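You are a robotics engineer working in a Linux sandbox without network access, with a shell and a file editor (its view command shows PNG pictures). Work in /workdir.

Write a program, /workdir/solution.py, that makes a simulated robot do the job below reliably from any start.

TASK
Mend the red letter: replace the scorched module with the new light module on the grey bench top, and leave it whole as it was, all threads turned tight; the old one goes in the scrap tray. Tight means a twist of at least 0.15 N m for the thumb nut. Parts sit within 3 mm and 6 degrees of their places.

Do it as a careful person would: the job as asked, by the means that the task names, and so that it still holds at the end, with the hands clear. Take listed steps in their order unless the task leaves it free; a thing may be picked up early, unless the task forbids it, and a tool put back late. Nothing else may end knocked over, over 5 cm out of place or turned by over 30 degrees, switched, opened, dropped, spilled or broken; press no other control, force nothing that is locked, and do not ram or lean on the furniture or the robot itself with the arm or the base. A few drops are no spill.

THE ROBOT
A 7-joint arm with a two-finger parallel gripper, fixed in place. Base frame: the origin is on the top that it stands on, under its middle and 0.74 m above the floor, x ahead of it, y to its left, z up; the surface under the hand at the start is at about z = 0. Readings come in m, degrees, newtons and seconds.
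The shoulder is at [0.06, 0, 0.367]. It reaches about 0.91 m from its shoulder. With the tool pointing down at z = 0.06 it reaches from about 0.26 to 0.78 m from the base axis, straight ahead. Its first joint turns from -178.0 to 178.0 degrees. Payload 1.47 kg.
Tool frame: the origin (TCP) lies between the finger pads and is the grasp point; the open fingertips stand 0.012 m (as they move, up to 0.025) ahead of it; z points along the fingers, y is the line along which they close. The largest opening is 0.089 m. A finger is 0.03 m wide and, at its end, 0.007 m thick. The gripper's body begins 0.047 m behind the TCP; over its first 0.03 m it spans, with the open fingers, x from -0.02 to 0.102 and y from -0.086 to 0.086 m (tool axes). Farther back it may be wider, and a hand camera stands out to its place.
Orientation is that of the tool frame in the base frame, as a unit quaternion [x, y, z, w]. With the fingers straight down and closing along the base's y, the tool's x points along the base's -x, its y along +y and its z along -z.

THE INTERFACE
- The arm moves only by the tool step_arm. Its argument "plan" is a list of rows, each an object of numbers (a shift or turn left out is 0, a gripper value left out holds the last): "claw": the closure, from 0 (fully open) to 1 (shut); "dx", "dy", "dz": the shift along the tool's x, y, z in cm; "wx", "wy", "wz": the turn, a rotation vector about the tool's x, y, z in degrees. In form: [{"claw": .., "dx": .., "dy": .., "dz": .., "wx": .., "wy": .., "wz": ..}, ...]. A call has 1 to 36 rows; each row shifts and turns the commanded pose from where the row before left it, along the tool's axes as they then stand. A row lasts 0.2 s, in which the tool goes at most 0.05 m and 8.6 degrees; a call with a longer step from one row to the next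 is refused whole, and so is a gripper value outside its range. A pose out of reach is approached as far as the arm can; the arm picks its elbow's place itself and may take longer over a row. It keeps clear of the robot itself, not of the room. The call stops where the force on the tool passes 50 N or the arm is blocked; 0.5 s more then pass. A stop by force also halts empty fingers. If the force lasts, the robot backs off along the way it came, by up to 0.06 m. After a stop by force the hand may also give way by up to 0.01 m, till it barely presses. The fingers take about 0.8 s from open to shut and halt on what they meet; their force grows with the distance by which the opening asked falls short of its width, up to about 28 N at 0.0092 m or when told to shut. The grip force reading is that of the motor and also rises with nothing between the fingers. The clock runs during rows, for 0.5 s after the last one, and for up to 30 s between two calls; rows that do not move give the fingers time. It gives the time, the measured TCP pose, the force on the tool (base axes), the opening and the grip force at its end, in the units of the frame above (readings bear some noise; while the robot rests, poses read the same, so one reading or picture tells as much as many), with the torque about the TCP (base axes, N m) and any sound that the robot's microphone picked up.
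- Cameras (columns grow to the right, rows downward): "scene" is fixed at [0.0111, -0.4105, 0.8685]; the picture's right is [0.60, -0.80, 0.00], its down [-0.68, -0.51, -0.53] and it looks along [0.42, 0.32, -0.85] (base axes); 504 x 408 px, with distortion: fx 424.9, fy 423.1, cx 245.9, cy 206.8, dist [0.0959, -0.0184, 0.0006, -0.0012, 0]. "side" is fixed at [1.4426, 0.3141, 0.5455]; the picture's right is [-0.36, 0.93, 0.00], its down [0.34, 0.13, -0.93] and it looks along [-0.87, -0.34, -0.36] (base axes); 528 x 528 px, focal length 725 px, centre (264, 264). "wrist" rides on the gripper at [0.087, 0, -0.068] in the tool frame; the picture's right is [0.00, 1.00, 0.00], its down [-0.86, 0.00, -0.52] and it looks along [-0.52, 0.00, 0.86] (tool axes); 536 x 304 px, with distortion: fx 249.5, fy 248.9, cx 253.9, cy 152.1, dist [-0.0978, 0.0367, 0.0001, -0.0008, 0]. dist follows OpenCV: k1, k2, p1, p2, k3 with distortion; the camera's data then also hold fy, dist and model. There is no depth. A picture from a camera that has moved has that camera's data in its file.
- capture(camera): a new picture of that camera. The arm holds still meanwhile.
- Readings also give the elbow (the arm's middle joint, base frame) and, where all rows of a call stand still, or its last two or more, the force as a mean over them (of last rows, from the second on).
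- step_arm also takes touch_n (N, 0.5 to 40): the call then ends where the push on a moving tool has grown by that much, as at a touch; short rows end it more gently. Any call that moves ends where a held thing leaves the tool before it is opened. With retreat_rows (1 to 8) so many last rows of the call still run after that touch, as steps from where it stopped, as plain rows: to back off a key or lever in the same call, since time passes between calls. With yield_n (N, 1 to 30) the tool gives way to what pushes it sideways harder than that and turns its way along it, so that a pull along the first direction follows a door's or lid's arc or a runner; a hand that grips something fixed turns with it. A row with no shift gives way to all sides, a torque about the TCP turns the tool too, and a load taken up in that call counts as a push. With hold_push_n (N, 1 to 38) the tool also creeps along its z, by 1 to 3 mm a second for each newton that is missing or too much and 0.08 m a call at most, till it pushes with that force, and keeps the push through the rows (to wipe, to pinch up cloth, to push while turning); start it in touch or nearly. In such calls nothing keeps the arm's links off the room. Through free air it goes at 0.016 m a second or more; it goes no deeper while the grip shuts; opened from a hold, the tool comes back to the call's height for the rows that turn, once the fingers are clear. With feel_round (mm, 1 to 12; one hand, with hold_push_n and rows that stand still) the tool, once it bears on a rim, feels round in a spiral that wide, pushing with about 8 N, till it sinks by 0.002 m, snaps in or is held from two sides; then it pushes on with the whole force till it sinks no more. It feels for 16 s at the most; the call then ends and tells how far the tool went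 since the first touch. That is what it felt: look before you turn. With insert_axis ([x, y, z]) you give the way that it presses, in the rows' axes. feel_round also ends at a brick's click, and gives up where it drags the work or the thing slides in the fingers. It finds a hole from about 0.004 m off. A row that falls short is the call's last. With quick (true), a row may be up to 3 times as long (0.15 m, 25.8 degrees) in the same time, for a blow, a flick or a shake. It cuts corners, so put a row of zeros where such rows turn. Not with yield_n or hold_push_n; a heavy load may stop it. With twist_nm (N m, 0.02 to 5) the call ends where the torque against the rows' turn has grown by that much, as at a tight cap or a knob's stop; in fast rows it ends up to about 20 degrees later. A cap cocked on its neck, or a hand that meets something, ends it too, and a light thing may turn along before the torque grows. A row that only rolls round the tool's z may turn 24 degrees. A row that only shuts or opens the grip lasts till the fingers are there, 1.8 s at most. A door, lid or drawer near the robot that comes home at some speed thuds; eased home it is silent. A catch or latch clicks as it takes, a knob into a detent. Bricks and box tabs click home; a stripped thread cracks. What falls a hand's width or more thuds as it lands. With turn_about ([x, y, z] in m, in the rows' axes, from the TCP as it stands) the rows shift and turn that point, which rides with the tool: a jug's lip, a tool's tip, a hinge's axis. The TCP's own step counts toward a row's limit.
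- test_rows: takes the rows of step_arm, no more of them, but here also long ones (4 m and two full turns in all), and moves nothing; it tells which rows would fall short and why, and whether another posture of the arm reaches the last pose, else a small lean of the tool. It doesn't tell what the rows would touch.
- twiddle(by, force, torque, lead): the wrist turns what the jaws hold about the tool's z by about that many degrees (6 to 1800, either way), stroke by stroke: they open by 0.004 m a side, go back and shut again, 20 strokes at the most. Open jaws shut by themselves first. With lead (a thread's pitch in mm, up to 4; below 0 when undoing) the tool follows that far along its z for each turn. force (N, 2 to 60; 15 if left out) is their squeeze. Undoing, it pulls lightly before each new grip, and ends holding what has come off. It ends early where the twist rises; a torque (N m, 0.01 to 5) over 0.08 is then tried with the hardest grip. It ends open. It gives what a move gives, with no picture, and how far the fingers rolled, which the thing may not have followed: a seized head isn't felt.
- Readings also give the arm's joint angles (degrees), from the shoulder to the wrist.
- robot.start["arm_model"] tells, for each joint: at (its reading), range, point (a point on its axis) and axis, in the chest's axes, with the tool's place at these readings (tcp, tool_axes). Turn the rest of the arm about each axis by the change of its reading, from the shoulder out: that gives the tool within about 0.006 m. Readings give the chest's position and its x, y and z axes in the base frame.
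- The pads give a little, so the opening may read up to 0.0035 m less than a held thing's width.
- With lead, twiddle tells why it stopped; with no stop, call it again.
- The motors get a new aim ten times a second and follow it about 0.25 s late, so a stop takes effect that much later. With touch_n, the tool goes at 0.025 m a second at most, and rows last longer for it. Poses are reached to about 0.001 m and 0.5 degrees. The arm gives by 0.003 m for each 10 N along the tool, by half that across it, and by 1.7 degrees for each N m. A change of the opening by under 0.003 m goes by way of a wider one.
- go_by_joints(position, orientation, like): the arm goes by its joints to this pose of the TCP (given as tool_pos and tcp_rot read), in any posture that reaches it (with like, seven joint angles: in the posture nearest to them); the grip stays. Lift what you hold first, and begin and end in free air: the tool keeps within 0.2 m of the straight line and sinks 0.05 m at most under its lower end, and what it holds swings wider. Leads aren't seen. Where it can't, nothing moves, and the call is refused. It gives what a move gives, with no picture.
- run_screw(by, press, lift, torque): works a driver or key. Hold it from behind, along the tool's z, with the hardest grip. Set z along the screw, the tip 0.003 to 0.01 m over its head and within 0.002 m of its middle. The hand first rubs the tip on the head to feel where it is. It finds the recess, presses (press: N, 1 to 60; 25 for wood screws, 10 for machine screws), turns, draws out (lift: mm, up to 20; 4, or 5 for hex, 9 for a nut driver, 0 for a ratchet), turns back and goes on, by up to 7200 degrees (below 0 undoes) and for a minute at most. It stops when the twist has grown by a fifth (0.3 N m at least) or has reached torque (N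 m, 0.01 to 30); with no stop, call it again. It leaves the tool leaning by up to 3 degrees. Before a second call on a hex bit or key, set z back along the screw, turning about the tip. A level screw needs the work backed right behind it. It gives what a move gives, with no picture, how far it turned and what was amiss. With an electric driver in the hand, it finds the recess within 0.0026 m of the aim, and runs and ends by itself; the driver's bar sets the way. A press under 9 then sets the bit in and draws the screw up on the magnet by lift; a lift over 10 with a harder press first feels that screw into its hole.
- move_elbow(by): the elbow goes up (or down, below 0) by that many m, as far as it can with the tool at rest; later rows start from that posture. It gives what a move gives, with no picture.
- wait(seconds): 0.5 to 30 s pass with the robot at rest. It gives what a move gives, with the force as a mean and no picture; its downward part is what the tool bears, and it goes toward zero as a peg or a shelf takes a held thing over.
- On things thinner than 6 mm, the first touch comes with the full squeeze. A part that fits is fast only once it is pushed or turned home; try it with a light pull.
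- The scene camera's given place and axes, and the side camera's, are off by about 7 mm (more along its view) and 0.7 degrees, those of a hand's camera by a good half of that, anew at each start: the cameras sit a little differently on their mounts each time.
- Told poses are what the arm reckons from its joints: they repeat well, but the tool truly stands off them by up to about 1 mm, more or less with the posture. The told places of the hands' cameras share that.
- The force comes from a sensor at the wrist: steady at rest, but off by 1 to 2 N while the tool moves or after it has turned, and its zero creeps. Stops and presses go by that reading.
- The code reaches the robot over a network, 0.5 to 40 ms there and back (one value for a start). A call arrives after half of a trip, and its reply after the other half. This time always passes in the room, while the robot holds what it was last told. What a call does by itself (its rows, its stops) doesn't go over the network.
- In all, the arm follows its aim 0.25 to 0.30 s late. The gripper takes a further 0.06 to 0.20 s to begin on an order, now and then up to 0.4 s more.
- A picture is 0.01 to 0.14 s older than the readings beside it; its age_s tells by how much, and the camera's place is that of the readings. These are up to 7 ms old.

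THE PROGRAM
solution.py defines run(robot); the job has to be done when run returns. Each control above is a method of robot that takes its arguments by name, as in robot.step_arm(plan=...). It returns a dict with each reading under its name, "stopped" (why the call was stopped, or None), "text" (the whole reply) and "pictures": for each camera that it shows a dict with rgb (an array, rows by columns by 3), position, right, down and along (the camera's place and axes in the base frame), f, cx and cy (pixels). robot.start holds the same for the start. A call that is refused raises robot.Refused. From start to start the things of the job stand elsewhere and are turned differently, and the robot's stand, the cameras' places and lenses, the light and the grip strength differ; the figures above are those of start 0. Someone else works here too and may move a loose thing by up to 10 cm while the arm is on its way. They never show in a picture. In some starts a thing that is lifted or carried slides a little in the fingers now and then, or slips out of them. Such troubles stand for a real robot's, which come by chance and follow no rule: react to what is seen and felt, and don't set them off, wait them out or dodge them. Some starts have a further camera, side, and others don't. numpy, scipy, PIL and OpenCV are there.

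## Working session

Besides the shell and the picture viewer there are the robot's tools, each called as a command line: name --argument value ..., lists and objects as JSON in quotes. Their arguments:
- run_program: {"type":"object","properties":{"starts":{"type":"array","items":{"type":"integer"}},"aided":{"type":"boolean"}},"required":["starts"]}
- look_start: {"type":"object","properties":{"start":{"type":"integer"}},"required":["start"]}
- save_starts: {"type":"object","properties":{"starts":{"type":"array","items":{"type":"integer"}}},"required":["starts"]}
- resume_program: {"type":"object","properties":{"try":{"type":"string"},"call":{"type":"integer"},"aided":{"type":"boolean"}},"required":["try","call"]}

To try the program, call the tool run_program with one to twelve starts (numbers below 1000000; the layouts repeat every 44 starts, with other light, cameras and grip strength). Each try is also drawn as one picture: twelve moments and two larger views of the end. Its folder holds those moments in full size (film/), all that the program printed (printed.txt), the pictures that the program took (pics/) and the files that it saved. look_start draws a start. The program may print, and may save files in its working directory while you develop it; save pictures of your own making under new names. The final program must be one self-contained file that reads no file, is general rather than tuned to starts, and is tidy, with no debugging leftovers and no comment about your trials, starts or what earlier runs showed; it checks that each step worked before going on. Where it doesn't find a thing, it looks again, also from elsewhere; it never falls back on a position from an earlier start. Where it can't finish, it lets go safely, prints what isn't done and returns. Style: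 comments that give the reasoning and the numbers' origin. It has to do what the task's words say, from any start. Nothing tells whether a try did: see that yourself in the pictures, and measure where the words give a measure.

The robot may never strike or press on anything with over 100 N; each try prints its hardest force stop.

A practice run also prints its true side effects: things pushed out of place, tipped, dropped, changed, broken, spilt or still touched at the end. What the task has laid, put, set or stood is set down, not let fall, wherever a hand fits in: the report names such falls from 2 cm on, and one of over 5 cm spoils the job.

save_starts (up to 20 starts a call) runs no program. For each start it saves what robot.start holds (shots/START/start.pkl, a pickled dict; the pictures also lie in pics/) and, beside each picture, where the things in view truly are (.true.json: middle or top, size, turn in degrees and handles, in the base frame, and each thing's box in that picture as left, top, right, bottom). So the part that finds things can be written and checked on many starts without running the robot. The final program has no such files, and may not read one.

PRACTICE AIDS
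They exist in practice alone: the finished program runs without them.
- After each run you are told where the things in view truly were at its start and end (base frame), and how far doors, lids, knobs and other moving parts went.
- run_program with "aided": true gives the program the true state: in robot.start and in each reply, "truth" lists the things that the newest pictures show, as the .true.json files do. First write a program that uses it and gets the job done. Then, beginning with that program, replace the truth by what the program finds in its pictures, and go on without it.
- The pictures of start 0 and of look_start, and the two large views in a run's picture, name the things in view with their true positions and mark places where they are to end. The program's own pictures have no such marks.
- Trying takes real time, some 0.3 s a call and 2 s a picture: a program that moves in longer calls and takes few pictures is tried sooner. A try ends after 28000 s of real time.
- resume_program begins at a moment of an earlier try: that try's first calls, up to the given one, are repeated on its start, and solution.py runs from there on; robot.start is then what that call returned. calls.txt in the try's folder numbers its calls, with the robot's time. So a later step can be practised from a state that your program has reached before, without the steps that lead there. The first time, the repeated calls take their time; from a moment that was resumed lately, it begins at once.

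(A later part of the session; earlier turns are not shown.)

```bash
cd /workdir && cat src/f_arm.py
```

```text
# ---------------------------------------------------------------- moving

# Just under what a row may do, and what a call may hold.
ROW_STEP, ROW_TURN, ROW_ROLL, ROWS_PER_CALL = 0.04, 8.0, 23.0, 36
FULL_GAP = 0.0887
# The arm follows its aim late: after two more rows it stands within 0.1 mm of where it stays.
SETTLE = [{"dz": 0.0}] * 2
# With the TCP this high, the fingers and what they hold pass 0.01 above the letter.
TRAVEL_HEIGHT = 0.105
# Strains up to the first figure leave ample room; beyond the second a move isn't made.
EASY, TOO_TIGHT = 1.0, 9.0
# In a move by the joints the tool must keep near a straight line, which it does over this many degrees.
SWING_STAGE = 50
# Where the arm may change its posture: the TCP's height, and its least distance from the arm's axis.
STATIONS = np.array([(height, radius) for height in (0.17, 0.24, 0.32) for radius in (0.24, 0.36)])

# A way to an option: a path of rows, and then perhaps a change of posture and an onward path.
Plan = namedtuple("Plan", "cost strain option path posture onward", defaults=[None] * 4)


def line(a, b, step=ROW_STEP, angle=ROW_TURN):
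    """Evenly spaced poses after a, up to b."""
    way, rotation = change(a, b)
    count = int(max(1, np.ceil(norm(way) / step), np.ceil(norm(rotation) / angle)))
    return [changed(a, way * k / count, rotation * k / count) for k in range(1, count + 1)]


def through(poses, step=ROW_STEP, angle=ROW_TURN):
    return [pose for a, b in zip(poses, poses[1:]) for pose in line(a, b, step, angle)]


def at_least(pose, z):
    return at_height(pose, max(z, pose[2, 3]))


def drawn_back(pose, z):
    """The tool moved back along its fingers until it is that high."""
    return pose @ shift(z=max(0, z - pose[2, 3]) / pose[2, 2])


def way_out(pose, height, least_radius):
    """The path into the open: up to that height, and that far or more from the arm's axis."""
    back = drawn_back(pose, TRAVEL_HEIGHT)
    radius, direction = bearing(back[:3, 3])
    outwards = apply(turn(z=direction), (max(0, least_radius - radius), 0, 0))
    return through([pose, back, at_least(changed(back, outwards), height)], 0.02)


def crossings(a, b, last_joint):
    """Ways from a to b: straight, round the arm's axis, or in a wider bow; rolling either way."""
    (near, first), (far, second) = bearing(a[:3, 3]), bearing(b[:3, 3])
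    leans = [change(down(0, 0, 0, yaw_of(pose)), pose)[1] for pose in (a, b)]
    short = wrap(yaw_of(b) - yaw_of(a))
    length = norm(b[:3, 3] - a[:3, 3])
    curves = ((0, 0), (0.5, 0), (1, 0), (1, 0.4 * min(length, 0.2)))
    for roll in (short, short - np.copysign(360, short)):
        # The last joint takes up nearly all of a roll, and ends at 175 degrees.
        if abs(last_joint + second - first - roll) > 230:
            continue
        for round_share, bow in curves if length > 0.05 else curves[:1]:
            count = int(max((1 + round_share) * length / ROW_STEP,
                            (abs(roll) + norm(leans[1] - leans[0])) / ROW_TURN)) + 1
            path = []
            for t in np.arange(1, count + 1) / count:
                radius = near + t * (far - near) + bow * np.sin(np.pi * t)
                point = a[:3, 3] + t * (b[:3, 3] - a[:3, 3])
                on_arc = apply(flat(*SHOULDER[:2], point[2], first + t * (second - first)), (radius, 0, 0))
                point += round_share * (on_arc - point)
                path.append(changed(down(*point, yaw_of(a) + t * roll), 0, leans[0] + t * (leans[1] - leans[0])))
            yield path


def rows_along(path):
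    rows = []
    for a, b in zip(path, path[1:]):
        step, rotation = change(np.eye(4), inv(a) @ b)
        rows.append(dict(zip(("dx", "dy", "dz", "wx", "wy", "wz"), map(float, (*step * 100, *rotation)))))
    return rows


def opening(gap):
    """The row that asks the fingers for this gap."""
    return {"claw": float(np.clip(1 - gap / FULL_GAP, 0, 1))}


class Arm:
    """The robot's calls, with the readings that they leave."""

    def __init__(self, robot, room):
        self.robot, self.body, self.room = robot, Body(robot.start), room
        self.mount = np.eye(4)
        # Balls in the tool's frame for what is held.
        self.load = np.zeros((0, 4))
        self.read(robot.start)

    def read(self, reply):
        self.pose = shift(*reply["tool_pos"])
        self.pose[:3, :3] = Rotation.from_quat(reply["tcp_rot"]).as_matrix()
        self.joints, self.gap = np.array(reply["joint angles"]), reply["finger_gap"]
        stopped = reply["stopped"] or ""
        if "left the tool" in stopped:
            raise Lost("what was held slipped out of the fingers")
        if "out of reach" in reply["text"] or "robot's body" in stopped:
            raise OutOfReach("the arm fell short of a pose")
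        return stopped

    def run_rows(self, rows, **limits):
        """Gives the reason if the rows were stopped, else None."""
        for first in range(0, len(rows), ROWS_PER_CALL):
            stopped = self.read(self.robot.step_arm(plan=rows[first:first + ROWS_PER_CALL], **limits))
            if stopped:
                return stopped
        return None

    def follow(self, path):
        stopped = self.run_rows(rows_along([self.pose, *path]) + SETTLE)
        if stopped:
            raise Trouble(f"the arm was stopped ({stopped})")

    def move(self, *goals, step=ROW_STEP):
        """Go in straight lines through free air."""
        self.follow(through([self.pose, *goals], step))

    def rise(self):
        if self.pose[2, 3] < TRAVEL_HEIGHT - 0.002:
            self.move(drawn_back(self.pose, TRAVEL_HEIGHT), step=0.02)

    def move_exactly(self, goal):
        """The arm goes in steps of 1 mm and 0.5 degrees: correct until the nearest step is reached."""
        for _ in range(4):
            self.move(goal)
            step, rotation = change(self.pose, goal)
            if np.abs(step[:2]).max() < 0.0005 and abs(rotation[2]) < 0.3:
                break

    def feel(self, goal, force, step=0.002):
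        """Go slowly to the goal, or until the push has grown by that force; tells whether it did."""
        stopped = self.run_rows(rows_along([self.pose, *line(self.pose, goal, step)]), touch_n=force)
        if stopped and "blocked" in stopped:
            raise Trouble(f"the arm was stopped ({stopped})")
        return bool(stopped)

    def open_to(self, gap):
        if abs(gap - self.gap) > 0.002:
            self.run_rows([opening(gap)])

    def look(self, camera="wrist"):
        picture = self.robot.capture(camera=camera)["pictures"][camera]
        return View(picture, self.mount, self.pose, self.gap) if camera == "wrist" else View(picture)

    def plan_rows(self, options, hand):
        """The best way by rows: across, and in from the travel height."""
        ways = []
        for index, (poses, _) in enumerate(options):
            end, work = drawn_back(poses[0], TRAVEL_HEIGHT), through(poses, 0.02, 15)
            ways += [(index, across + line(end, poses[0], 0.02), work)
                     for across in crossings(self.pose, end, self.joints[6])]
        if not ways:
            return Plan(np.inf, np.inf)
        worst, mean, _ = self.body.trace(self.joints, [path + work for _, path, work in ways], hand, self.room)
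        costs = worst + mean + [options[index][1] + 0.01 * len(path) for index, path, _ in ways]
        index, path, _ = ways[costs.argmin()]
        return Plan(costs.min(), worst[costs.argmin()], index, path)

    def arrivals(self, options, hand, stations):
        """Plans that begin in a posture at one of the stations, and lead to an option by rows."""
        works = [through([poses[0], *poses], 0.02, 15) for poses, _ in options]
        postures = self.body.postures([work[0] for work in works])
        indices, postures = np.repeat(np.arange(len(options)), postures.shape[1]), postures.reshape(-1, 7)
        worst, mean, _ = self.body.trace(postures, [works[i] for i in indices], hand, self.room)
        # A short swing is preferred, and a forearm that isn't rolled, from which most places are reached.
        costs = (np.array([cost for _, cost in options])[indices] + EASY
                 + 0.002 * np.abs(postures - self.joints).max(1) + 0.004 * np.abs(postures[:, 4]))
        chosen = np.repeat(np.argsort(costs + worst + mean)[:50], len(stations))
        outs = [way_out(works[indices[k]][0], *stations[n % len(stations)]) for n, k in enumerate(chosen)]
        # Traced outwards, each posture gives the one from which rows should lead back to it.
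        _, _, postures = self.body.trace(postures[chosen], outs, hand, self.room)
        worst, mean, _ = self.body.trace(postures, [out[::-1] + works[i] for out, i in zip(outs, indices[chosen])],
                                         hand, self.room)
        return [Plan(costs[k] + mean[n] + 0.01 * len(outs[n]), worst[n], indices[k], None, postures[n],
                     outs[n][::-1] + works[indices[k]][:1]) for n, k in enumerate(chosen)]

    def plan_joints(self, options, hand, stations):
        """The best way with a change of posture, which is made from one station to another."""
        def room(points):
            return np.minimum(self.room(points), points[..., 2] - SHELL_TOP - NUT_HEIGHT) - 0.02

        arrivals, plans = self.arrivals(options, hand, stations), []
        postures = np.array([plan.posture for plan in arrivals])
        paths = [way_out(self.pose, *station) for station in stations]
        for path, leaving, _, left in zip(paths, *self.body.trace(self.joints, paths, hand, self.room)):
            swinging = np.max([self.body.strain(left + t * (postures - left), hand, room, by_rows=False)
                               for t in np.linspace(0, 1, 24)[1:]], 0)
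            for plan, strain in zip(arrivals, swinging):
                strain = max(strain, leaving, plan.strain)
                plans.append(plan._replace(cost=plan.cost + strain + 0.01 * len(path), strain=strain, path=path))
        return min(plans, key=lambda plan: plan.cost)

    def go(self, options, limit=TOO_TIGHT):
        """Go to the first pose of the best option, in a posture fit for its further poses.

        An option is a list of poses and a cost for choosing it. Gives the index of the one chosen.
        """
        hand = np.vstack([hand_balls(self.gap), self.load])
        # The arm may place its elbow otherwise than foreseen, or refuse: then plan anew from where it is.
        for attempt in range(4):
            self.rise()
            plans = [] if attempt else [self.plan_rows(options, hand)]
            if attempt or plans[0].strain > EASY or plans[0].cost > min(cost for _, cost in options) + 2 * EASY:
                plans.append(self.plan_joints(options, hand, STATIONS + 0.025 * attempt))
            # A cramped posture has to be left, by a way that is no worse than it.
            bound = max(limit, self.body.strain(self.joints[None], hand, self.room)[0] + EASY)
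            plans = [plan for plan in plans if plan.strain < bound]
            if plans:
                try:
                    return self.carry_out(min(plans, key=lambda plan: plan.cost))
                except (OutOfReach, self.robot.Refused):
                    continue
        raise OutOfReach("the arm has no room for the move")

    def carry_out(self, plan):
        self.follow(plan.path)
        if plan.posture is not None:
            self.swing(plan.posture)
            self.follow(line(self.pose, plan.onward[0]) + plan.onward[1:])
        return plan.option

    def swing(self, posture):
        count = int(np.abs(posture - self.joints)[:6].max() / SWING_STAGE) + 1
        stages = np.linspace(self.joints, posture, count + 1)[1:]
        for joints, goal in zip(stages, self.body.tools(self.body.frames(stages))):
            stopped = self.read(self.robot.go_by_joints(
                position=goal[:3, 3].tolist(), orientation=Rotation.from_matrix(goal[:3, :3]).as_quat().tolist(),
                like=joints.tolist()))
            if stopped:
                raise Trouble(f"the arm was stopped ({stopped})")
```

```bash
cd /workdir && cat src/g_eyes.py
```

```text
# ---------------------------------------------------------------- what is known

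class Thing:
    """A part, with its seat: its pose on what carries it (another thing, the arm, or None for the bench)."""

    def __init__(self, part, base=None, seat=None):
        self.part, self.base, self.seat = part, base, seat
        # Whether a search found it just where a single look had missed it, as happens in poor light.
        self.faint = False

    @property
    def pose(self):
        return self.seat if self.base is None else self.base.pose @ self.seat

    @pose.setter
    def pose(self, pose):
        self.seat = pose if self.base is None else inv(self.base.pose) @ pose

    def hand_to(self, base):
        self.base, self.pose = base, self.pose

    @property
    def upright(self):
        return tilt_of(self.pose) < 2


class Scene:
    """The things of the job, as they were last seen or left."""

    def __init__(self):
        self.letter, self.tray, self.new_module = Thing(LETTER), Thing(SCRAP_TRAY), Thing(LIGHT_MODULE)
        self.modules = [Thing(LIGHT_MODULE, self.letter, flat(x, y, BOARD_TOP, yaw)) for x, y, yaw in CRADLES]
        self.plate = Thing(REFLECTOR, self.letter, shift(z=PLATE_SEAT))
        self.shell = Thing(RED_SHELL, self.letter, shift(z=PLAQUE_TOP))
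        self.nuts = [Thing(THUMB_NUT, self.letter, shift(*stud, SHELL_TOP)) for stud in STUDS]
        self.bench = self.walls = None

    def room(self, points):
        """How far points are from walls and tall things; until the bench is mapped, one may stand anywhere."""
        tall = points[..., 2] - Bench.TALL if self.bench is None else self.bench.distance(points)
        return tall if self.walls is None else np.minimum(tall, self.walls.distance(points))

    def solids(self, but):
        """The (shape, pose) of all other things whose places are known."""
        things = [self.letter, self.tray, self.new_module, *self.modules, self.plate, self.shell, *self.nuts]
        return [(thing.part.shape, thing.pose) for thing in things if thing is not but and thing.seat is not None]

    def distance(self, points, but):
        """How far points are from the bench and from all other things."""
        return np.min([points[..., 2], *(shape.distance(pose, points) for shape, pose in self.solids(but))], axis=0)

    def settled(self, thing, pose):
        """A measured pose, made exact if it is within the measuring error of standing level on something."""
        if tilt_of(pose) > (8 if thing.part.small else 1.5):
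            return pose
        pose = flat(*pose[:3, 3], yaw_of(pose))
        below = self.distance(apply(raised(pose, 0.003), lifted(thing.part.shape.points[:, :2], 0)), thing).min()
        return raised(pose, 0.003 - below) if 0 < below < 0.006 else pose

    def free_places(self, thing, outline, yaws, margin):
        """The nearest places within easy reach where the outline lies that far from all else on the bench."""
        outline = lifted(outline[::3, :2], 0)
        middles = level_grid(self.letter.pose[:3, 3], 0.44, 0.02, 0).reshape(-1, 3)
        found = []
        for yaw in yaws:
            turned = turn(z=yaw_of(thing.pose) + yaw)
            room = self.bench.at(self.bench.elbow_room, middles[:, None] + apply(turned, outline)).min(1)
            found += [(3 * norm(middle[:2] - thing.pose[:2, 3]) + abs(yaw) / 400, shift(*middle) @ turned)
                      for middle in middles[room > margin] if 0.32 < bearing(middle)[0] < 0.64]
        places = []
        for cost, pose in sorted(found, key=lambda entry: entry[0]):
            if (len(places) < 16 and all(apart(pose, other.seat) > 0.05 for other in places)
                    and all(shape.distance(other, apply(pose, outline)).min() > margin
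                            for shape, other in self.solids(thing))):
                places.append(Place(pose, cost))
        return places


# A seat for a held thing, the cost of choosing it, and the roll that the hand is to make there.
Place = namedtuple("Place", "seat cost sweep", defaults=(0, 0))


# ---------------------------------------------------------------- looking

SURVEY_HEIGHT = 0.34
# A true match has 0.8 or more of its edge points on edges, a chance one about 0.4.
AGREES = 0.6
# Someone else may move a thing by 0.1.
MOVED_AT_MOST = 0.14


def best(fits):
    return max(fits, key=lambda result: result[1], default=(None, 0))


class Eyes:
    """Finds the things and keeps the scene up to date."""

    def __init__(self, arm, scene):
        self.arm, self.scene = arm, scene
        self.fixed = [camera for camera in arm.robot.start["pictures"] if camera != "wrist"]
        self.overview = []

    def look_down(self, point, z, roll=None, aside=0.0):
        """A wrist picture from over a point, or as near as the arm has room.

        The roll counts from the camera facing away from the arm's axis; without one, any will do.
        """
        radius, direction = bearing(point)
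        yaws = yaw_of(self.arm.pose) + np.arange(0, 360, 45) if roll is None else [direction + roll]
        frame = flat(*SHOULDER[:2], z, direction)
        self.arm.go([([down(*apply(frame, (np.clip(radius, 0.24, 0.62) + out, aside, 0)), yaw)], 10 * abs(out))
                     for yaw in yaws for out in (0, 0.05, -0.07)])
        return self.arm.look()

    def look_round(self, point, z, out):
        """Wrist pictures of a point from four sides, with the tool that far out from it."""
        views = []
        for yaw in bearing(point)[1] + np.array([-135, -45, 45, 135]) * np.sign(self.arm.joints[6] + 1e-3):
            try:
                self.arm.go([([down(*point[:2], z + up, yaw + more) @ shift(x=share * out)],
                              abs(more) / 30 + 1 - share + 20 * up)
                             for more in (0, -25, 25) for share in (1, 0) for up in (0, 0.06)], TOO_TIGHT / 2)
            except OutOfReach:
                continue
            views.append(self.arm.look())
        return views

    def letter_candidates(self):
        """Places that may be the letter: from the start's pictures, then from further round the robot."""
        views = [View(picture) for picture in self.arm.robot.start["pictures"].values()]
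        for direction in (0, -50, 50, -90, 90, None):
            found = [hit for view in views for hit in RED_SHELL.search(view, (0.3, 0, PLAQUE_TOP), 0.75, 2)]
            yield from (pose for score, pose in sorted(found, key=lambda hit: -hit[0]) if score > 0.42)
            if direction is not None:
                point = apply(flat(*SHOULDER[:2], 0, direction), (0.38, 0, 0))
                views = [self.look_down(point, SURVEY_HEIGHT), *map(self.arm.look, self.fixed)]

    def survey(self):
        """Find the letter, map the bench, and learn how the wrist camera sits."""
        self.arm.move(at_least(self.arm.pose, SURVEY_HEIGHT))
        for guess in self.letter_candidates():
            for _ in range(3):
                view = self.look_down(guess[:3, 3], SURVEY_HEIGHT)
                pose, share = best(fit([view], SHELL, hit) for _, hit in RED_SHELL.search(view, guess[:3, 3], 0.35, 2))
                if share < AGREES:
                    break
                if self.calibrate_on(pose):
                    return
        raise Trouble("the red letter wasn't found")

    def take_overview(self):
        self.overview = [self.look_down(self.scene.letter.pose[:3, 3], SURVEY_HEIGHT, roll)
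                         for roll in (-135, -45, 45, 135)]

    def map_bench(self):
        self.scene.bench = Bench(self.overview, self.scene.letter.pose, self.scene.walls)

    def calibrate_on(self, shell):
        """Come closer by stages, so that each stage's guess is within a few pixels."""
        letter = self.scene.letter
        letter.pose, self.scene.walls = at_height(shell, 0), Walls(shell)
        self.take_overview()
        views, before = list(self.overview), self.arm.mount
        for z, stations in ((SURVEY_HEIGHT, ()), (0.19, ((120, 0.07), (40, -0.08), (-40, 0.08), (-120, -0.07))),
                            (0.12, ((-100, 0), (0, 0), (100, 0)))):
            views += [self.look_down(letter.pose[:3, 3], z, *station) for station in stations]
            self.arm.mount, (shell, letter.pose) = calibrate(views, [(SHELL, shell), (PLAQUE, letter.pose)],
                                                             self.arm.mount)
            if min(fit([view], SHELL, shell, FIXED, 2)[1] for view in views) < 0.4:
                # The views don't agree: the letter has been moved meanwhile.
                self.arm.mount = before
                return False
            self.map_bench()
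        return True

    def confirm(self, view, thing):
        """Measure an upright thing that should be within a few mm of its known place; tells whether it is."""
        part, near, solids = thing.part, thing.pose, self.scene.solids(thing)
        pose, share = fit([view], part.shape, near, LEVEL, 8, solids)
        if share < 0.8:
            pose, share = best([(pose, share), *(fit([view], part.shape, shift(x, y) @ near, LEVEL, 6, solids)
                                                 for x, y in circle(0, 0, 0.003, 6))])
        if share > AGREES:
            thing.pose = pose
        return share > AGREES

    def still_there(self, view, thing):
        return self.confirm(view, thing) or thing.faint

    def sight_letter(self):
        """Measure the plaque anew: it lies loose, and creeps by a few mm when it is worked on."""
        scene, letter = self.scene, self.scene.letter
        # Without its covers, the pale circuit board passes for the plate.
        part, seat = next(((thing.part, thing.seat[2, 3]) for thing in (scene.shell, scene.plate)
                           if thing.base is letter), (REFLECTOR, BOARD_TOP - PLATE_HEIGHT))
        for z, roll in ((0.17, None), (SURVEY_HEIGHT, 45), (0.17, 0), (SURVEY_HEIGHT, -45), (0.17, -60)):
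            known = letter.pose
            view = self.look_down(known[:3, 3], z, roll)
            hits = [fit([view], part.shape, hit)[0] for _, hit in part.search(view, raised(known, seat)[:3, 3], 0.3)
                    if apart(hit, known) < MOVED_AT_MOST]
            pose, share = best(fit([view], PLAQUE, at_height(guess, 0), others=[
                (shape, guess @ inv(at_height(known, guess[2, 3])) @ place) for shape, place in scene.solids(letter)])
                for guess in [known, *hits])
            if share > AGREES:
                letter.pose = pose
                if z < SURVEY_HEIGHT and apart(pose, known) < 0.02:
                    return view
        raise Trouble("the letter is no longer found")

    def bench_views(self):
        """Ever more pictures of the bench: those at hand, new ones, and then from other places."""
        yield self.overview
        self.take_overview()
        yield self.overview + [self.arm.look(camera) for camera in self.fixed]
        for point in self.places_round(self.scene.letter.pose[:3, 3], 0.25):
            yield self.look_round(point, 0.25, 0)

    def places_round(self, middle, radius):
        bench = self.scene.bench
        return [point for point in lifted(circle(*middle[:2], radius, 6), 0) if bench.at(bench.inside_tall, point) < 0]

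    def find_on_bench(self, thing):
        """Find a thing that stands upright somewhere on the bench."""
        part, letter, bench = thing.part, self.scene.letter.pose, self.scene.bench
        for views in self.bench_views():
            hits = [hit for view in views for hit in part.search(view, letter[:3, 3], 0.55, 6)]
            tried = []
            for _, guess in sorted(hits, key=lambda hit: -hit[0]):
                # The leaflet shows the parts too, and the letter has modules of its own.
                place = guess[:3, 3]
                if (bench.at(bench.inside_tall, place) > 0.01 or PLAQUE.distance(letter, place) < 0.005
                        or any(apart(guess, other) < 0.03 for other in tried) or len(tried) > 3):
                    continue
                tried.append(guess)
                try:
                    view = self.look_down(place, 0.15)
                except OutOfReach:
                    continue
                pose, share = best(fit([view], part.shape, hit, LEVEL, 8, self.scene.solids(thing))
                                   for _, hit in part.search(view, place, 0.04 + 2 * part.radius)
                                   if apart(hit, guess) < 0.04)
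                if share > AGREES:
                    thing.base, thing.seat = None, pose
                    return
        raise Trouble(f"the {part.name} wasn't found")

    def poses_of_large(self, thing, point):
        """Fits for a large thing round a point, perhaps lying tilted on top of others."""
        views, part = self.look_round(point, 0.3, 0), thing.part
        hits = [(*hit, view) for view in views for z in (0, 0.025, 0.05)
                for hit in part.search(view, (*point[:2], z), 0.3, 2) if apart(hit[1], shift(*point)) < 0.2]
        # One view gives the outline its place in the picture; all of them then give its height and tilt.
        guesses = [fit([view], part.shape, hit, FREE, 10)[0] for _, hit, view in sorted(hits, key=lambda h: -h[0])[:12]]
        yield best(fit(views, part.shape, guess, FREE, 14) for guess in guesses)

    def poses_of_small(self, thing, point):
        """Fits for a small thing round a point, lying any way up: one for each place that has its colour."""
        views, solids, bench, tried = self.look_round(point, 0.2, 0.03), self.scene.solids(thing), self.scene.bench, []
        for measure in SIGNS[thing.part].colours:
            for place in blobs(views, measure, point, 0.16, solids)[:3] if len(views) > 1 else []:
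                if bench.at(bench.inside_tall, place) < 0.01 and all(norm(place - other) > 0.005 for other in tried):
                    tried.append(place)
                    close = self.look_round(place, TRAVEL_HEIGHT, 0.05)
                    yield fallen_pose(close if len(close) > 2 else close + views, thing.part, place, solids)

    def find_loose(self, thing):
        """Find a thing that has fallen or been moved: first round its last place, then further off."""
        if thing.part.small:
            # The close looks go between the fingers; no other thing is held while a small one is sought.
            self.arm.rise()
            self.arm.open_to(FULL_GAP)
        last = thing.pose[:3, 3]
        for point in [last, *self.places_round(last, 0.18)]:
            for pose, share in (self.poses_of_small if thing.part.small else self.poses_of_large)(thing, point):
                if share > AGREES:
                    thing.base, thing.seat = None, self.scene.settled(thing, pose)
                    return
        raise Trouble(f"the {thing.part.name} is no longer found")

    def find_again(self, thing):
        """Find a thing that isn't where it was known; the letter may have been moved with it."""
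        letter, known = self.scene.letter, thing.pose
        if letter in (thing, thing.base):
            self.sight_letter()
        if thing is not letter and apart(thing.pose, known) < 0.003:
            self.find_loose(thing)
        thing.faint = apart(thing.pose, known) < 0.003
```

```bash
cd /workdir && cat src/h_hand.py
```

```text
# ---------------------------------------------------------------- grips

# The tool's pose in a part's frame, the width held, the cost of choosing it, and the roll to be made there.
Grip = namedtuple("Grip", "pose width cost sweep", defaults=(0, 0))
# The fingers come down this much wider than what they are to hold.
LEEWAY = 0.014
# The look before a grip is taken from this far back, where the fingers don't hide the thing.
HOVER = 0.04
# Leans about the closing line. Leaning towards the camera (above 0), the camera soon meets the bench.
LEANS = (-50, -40, -28, -16, 0, 16, 28)
# Between flat fingers a thing can slide along the tool's x and z, and turn about its y. For a small thing,
# one picture can't tell these apart, so what is seen is put down to the slide that its weight makes.
IN_FINGERS, DOWN_FINGERS = (0.01, 0.0005, 0.005, 0.5, 10, 0.5), (1e-6, 0.0005, 0.005, 1e-4, 1e-4, 0.5)


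def upright_grip(x, y, tips, yaw, width, cost=0.0, sweep=0):
    """A grip from above, with the fingertips that high over the part's underside."""
    return Grip(down(x, y, tips + tip_reach(width), yaw), width, cost, sweep)


def ell_grips(tips, width, cost=0):
    """Across the stem, beside the centre of mass; best with the camera over the foot, where it sees corners."""
    return [upright_grip(-0.048, -0.023 + along, tips, yaw, width, cost + more + 100 * along)
            for yaw, more in ((270, 0), (90, 3)) for along in (0, 0.03, 0.06)]


def strokes():
    """The rolls at which a stroke on a nut may begin, with its length and the cost of a short one."""
    return [(roll, sweep, 360 / sweep - 2) for roll in range(0, 360, 30) for sweep in (180, 120, 60)]


# The cradles' brackets stand 4 mm high under the fingertips. The plate is so thin that it is held
# safely only with the tips well past it, which they can't be when it lies flat on the bench.
GRIPS = {THUMB_NUT: [upright_grip(0, 0, 0.003, yaw, NUT_WIDTH) for yaw in range(0, 360, 30)],
         RED_SHELL: ell_grips(0.012, SHELL_WIDTH),
         REFLECTOR: ell_grips(-0.008, PLATE_WIDTH) + ell_grips(-0.0003, PLATE_WIDTH, 8),
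         SCORCHED_MODULE: [upright_grip(0, 0, 0.0053, yaw, MODULE_WIDTH) for yaw in (0, 180)],
         LIGHT_MODULE: [upright_grip(0, 0, 0.0048, yaw, MODULE_WIDTH) for yaw in (0, 180)]}
UNDOING_GRIPS = [upright_grip(0, 0, 0.003, roll, NUT_WIDTH, cost, -sweep) for roll, sweep, cost in strokes()]


def leaning_grips(thing, to_right):
    """Grips for a small thing that lies tipped over, or where the hand can't get straight above it.

    If it is to be righted, those cost least from which another lean brings it nearest to upright.
    """
    pose, grips = thing.pose, []
    corners, middle = apply(pose, thing.part.corners), apply(pose, thing.part.middle)
    # The fingers lie flat on it at quarter turns from its most level axis.
    axis = pose[:3, 2] if abs(pose[2, 2]) < 0.5 else pose[:3, 0]
    for yaw in range(0, 360, 15):
        for lean in LEANS[1:]:
            # The tips pass its middle by 3.5 mm. Leaning, they hold it near their lower corner.
            tool = (down(*middle, np.degrees(np.arctan2(axis[1], axis[0])) + yaw) @ turn(y=lean)
                    @ shift(0.009 * np.sign(lean), 0, 0.0035 - tip_reach(MODULE_WIDTH)))
            left = min(tilt_of(down(0, 0, 0, 0) @ turn(y=other) @ inv(tool) @ pose) for other in LEANS)
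            cost = abs(lean) / 40 + (yaw % 90 > 0) + to_right * max(left - 15, 0) / 10
            grips.append(Grip(inv(pose) @ tool, np.ptp(corners @ tool[:3, 1]), cost))
    return grips


def hand_probes(gap):
    """Balls that must stay clear of the things: fine ones over the fingertips, coarse ones for the rest."""
    x, y, z = np.meshgrid(np.linspace(-0.015, 0.015, 7), np.outer((-1, 1), gap / 2 + np.array([0, 0.004, 0.008])),
                          tip_reach(gap) - np.array([0, 0.008, 0.016, 0.03]))
    return np.vstack([np.column_stack([x.ravel(), y.ravel(), z.ravel(), 0 * z.ravel()]), hand_balls(gap)[4:]])


def visit(end, back, sweep):
    """The tool's poses when it comes from back to end, rolls by sweep and leaves again."""
    # The posture creeps over many strokes, so there must be room for a tenth more.
    rolled = [end @ turn(z=part * sweep) for part in (0.55, 1.1)] if sweep else []
    return [back, end, *rolled, *(raised(pose, HOVER) for pose in rolled[1:])]


def spiral(spacing, count):
    """Points that cover a disc evenly from its middle outwards (the sunflower pattern)."""
    k = np.arange(count)
    return 0.6 * spacing * np.sqrt(k)[:, None] * np.column_stack([np.cos(2.4 * k), np.sin(2.4 * k)])


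# ---------------------------------------------------------------- picking and placing

class Hand:
    """Picks things up and sets them down. The seat of a held thing is its pose in the tool's frame."""

    def __init__(self, arm, eyes, scene):
        self.arm, self.eyes, self.scene = arm, eyes, scene
        self.thing = None

    def fits_in(self, tool, thing, gap):
        """Whether the hand is clear of all else there; the tips may just graze what the thing lies on."""
        probes = hand_probes(gap)
        return (self.scene.distance(apply(tool, probes[:, :3]), thing) - probes[:, 3]).min() > -0.0012

    def grasp(self, thing, grips, limit=TOO_TIGHT):
        """Shut the fingers on the thing with the best of the grips. Gives that grip, or None if it missed."""
        grips = [grip for grip in grips if self.fits_in(thing.pose @ grip.pose, thing, grip.width + LEEWAY)]
        if not grips:
            raise OutOfReach(f"the fingers have no room beside the {thing.part.name}")
        self.arm.open_to(min(grip.width for grip in grips) + LEEWAY)
        ends = [thing.pose @ grip.pose for grip in grips]
        grip = grips[self.arm.go([(visit(end, end @ shift(z=-HOVER), grip.sweep), grip.cost)
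                                  for end, grip in zip(ends, grips)], limit)]
        self.arm.open_to(grip.width + LEEWAY)
        # It may have been moved while the arm was on its way.
        if not thing.upright or self.eyes.still_there(self.arm.look(), thing):
            end = thing.pose @ grip.pose
            self.arm.move_exactly(end @ shift(z=0.005 - HOVER))
            if not self.arm.feel(end, 4, 0.004) or norm(change(self.arm.pose, end)[0]) < 0.0025:
                self.arm.open_to(0)
                # A module gripped askew may turn between the fingers until it lies flat on them.
                if (MODULE_HEIGHT if thing.part.small else grip.width) - 0.004 < self.arm.gap < grip.width + 0.004:
                    return grip
                self.arm.open_to(grip.width + LEEWAY)
            self.arm.move(end @ shift(z=-HOVER))
        self.eyes.find_again(thing)
        return None

    def take_over(self, thing):
        self.thing = thing
        thing.hand_to(self.arm)
        if not thing.part.small:
            middles = lifted(np.vstack([np.array(CRADLES)[:, :2], STUDS]), thing.part.height / 2)
            self.arm.load = np.column_stack([apply(thing.seat, middles), [SHELL_WIDTH / 2] * len(middles)])

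    def pick(self, thing, grips, limit=TOO_TIGHT):
        """Grasp the thing and lift it; tells whether that worked."""
        grip = self.grasp(thing, grips, limit)
        if grip is None:
            return False
        way_back = -HOVER * (thing.pose @ grip.pose)[:3, 2]
        # See how it lies in the shut fingers, while it still rests at its known height.
        if thing.upright:
            self.eyes.confirm(self.arm.look(), thing)
        self.take_over(thing)
        # Slowly, since shell and plate ride up their studs.
        self.arm.move(changed(self.arm.pose, way_back), step=0.005)
        return True

    def check_hold(self):
        """See that the thing is still held, and how it lies now. Gives the picture."""
        thing = self.thing
        if self.arm.gap < MODULE_HEIGHT - 0.004:
            raise Lost(f"the {thing.part.name} slipped out of the fingers")
        view, tool = self.arm.look(), self.arm.pose
        slack = DOWN_FINGERS if thing.part.small else IN_FINGERS

        def slid(x, z, tip):
            guess = tool @ shift(x, 0, z + 0.02) @ turn(y=tip) @ shift(z=-0.02) @ thing.seat
            return fit([view], thing.part.shape, guess, slack, 8 if tip else 4, axes=tool[:3, :3])

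        pose, share = best(slid(0, z, 0) for z in (0, 0.003, 0.006, 0.009))
        if share < 0.75 and not thing.part.small:
            pose, share = best([(pose, share), *(slid(x, z, tip) for x in (-0.005, 0, 0.005) for z in (0, 0.005)
                                                 for tip in (-12, -6, -2, 2, 6, 12))])
        # A small part's slide is measured no better than 1.2 mm.
        if share > AGREES and (not thing.part.small or change(thing.pose, pose)[0] @ tool[:3, 2] > 0.0012):
            thing.pose = pose
        return view

    def tool_for(self, pose):
        """The tool's pose that brings the held thing to this one."""
        return pose @ inv(self.thing.seat)

    def height_over(self, pose):
        """How high the gripped spot of the held thing still is over where it belongs."""
        return self.arm.pose[2, 3] - self.tool_for(pose)[2, 3]

    def bring(self, base, places, above):
        """Carry the held thing that far above the best of the places on the base.

        Gives that place, or None if the base has been moved meanwhile.
        """
        ends = [self.tool_for(Thing(None, base, place.seat).pose) for place in places]
        place = places[self.arm.go([(visit(end, raised(end, above), place.sweep), place.cost)
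                                    for end, place in zip(ends, places)])]
        view = self.check_hold()
        return place if base is None or self.eyes.still_there(view, base) else None

    def set_down(self, base, places):
        """Set the held thing down by touch, on another place if something is in the way; tells whether it was."""
        while places:
            place = self.bring(base, places, 0.03)
            if place is None:
                break
            pose = Thing(None, base, place.seat).pose
            end = self.tool_for(pose)
            self.arm.move(raised(end, 0.03))
            if not self.arm.feel(raised(end, 0.005), 3, 0.004):
                self.arm.feel(raised(self.arm.pose, -0.012), 2, 0.001)
            if self.height_over(pose) < 0.0095:
                self.release(base, pose)
                return True
            self.arm.move(raised(end, 0.035))
            places = [other for other in places if apart(other.seat, place.seat) > self.thing.part.radius]
        return False

    def insert(self, seat, mouth, home, spacing):
        """Lower the held thing into a seat on the letter whose mouth is that high over it; tells whether it is in.

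        The play is no wider than the arm's steps, so where the thing lands on the rim,
        it is lifted and tried a little to the side. Under the height home it is in.
        """
        letter, clear = self.scene.letter, mouth + 0.003
        pose = letter.pose @ seat
        self.arm.move(at_height(self.tool_for(pose), self.arm.pose[2, 3]))
        if self.arm.feel(raised(self.tool_for(pose), clear), 4, 0.004) and self.height_over(pose) > clear + 0.004:
            return False
        for offset in spiral(spacing, 16):
            pose = letter.pose @ seat
            self.arm.move_exactly(raised(shift(*offset) @ self.tool_for(pose), clear))
            for force in (2, 3, 3, 3):
                before = self.height_over(pose)
                self.arm.feel(raised(self.arm.pose, -before - 0.002), force, 0.001 if mouth < 0.01 else 0.002)
                if self.height_over(pose) < home:
                    return True
                # Friction on the studs also stops it, but then it has made headway.
                if self.height_over(pose) > min(before, mouth) - 0.001:
                    break
            self.arm.move(raised(self.arm.pose, clear - self.height_over(pose)), step=0.005)
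            self.eyes.confirm(self.check_hold(), letter)
        return False

    def forget(self):
        """The held thing is on its own from here."""
        if self.thing is not None:
            self.thing.hand_to(None)
        self.thing, self.arm.load = None, np.zeros((0, 4))

    def release(self, base, pose):
        """Let go of the thing at that pose on the base, back off, and see that it lies there."""
        thing = self.thing
        self.forget()
        thing.base, thing.pose = base, pose
        self.back_off()
        view = self.arm.look()
        if base is not None:
            self.eyes.confirm(view, base)
        if not (thing.upright and self.eyes.confirm(view, thing)):
            self.eyes.find_loose(thing)
            thing.hand_to(base)

    def back_off(self):
        self.arm.open_to(self.arm.gap + LEEWAY)
        self.arm.move(self.arm.pose @ shift(z=-HOVER), step=0.015)

    def let_go(self):
        """Give up safely: lower what is held until it rests on something, and leave it there."""
        if self.thing is not None:
            self.arm.feel(at_height(self.arm.pose, 0.02), 3, 0.004)
        self.forget()
        self.back_off()
```

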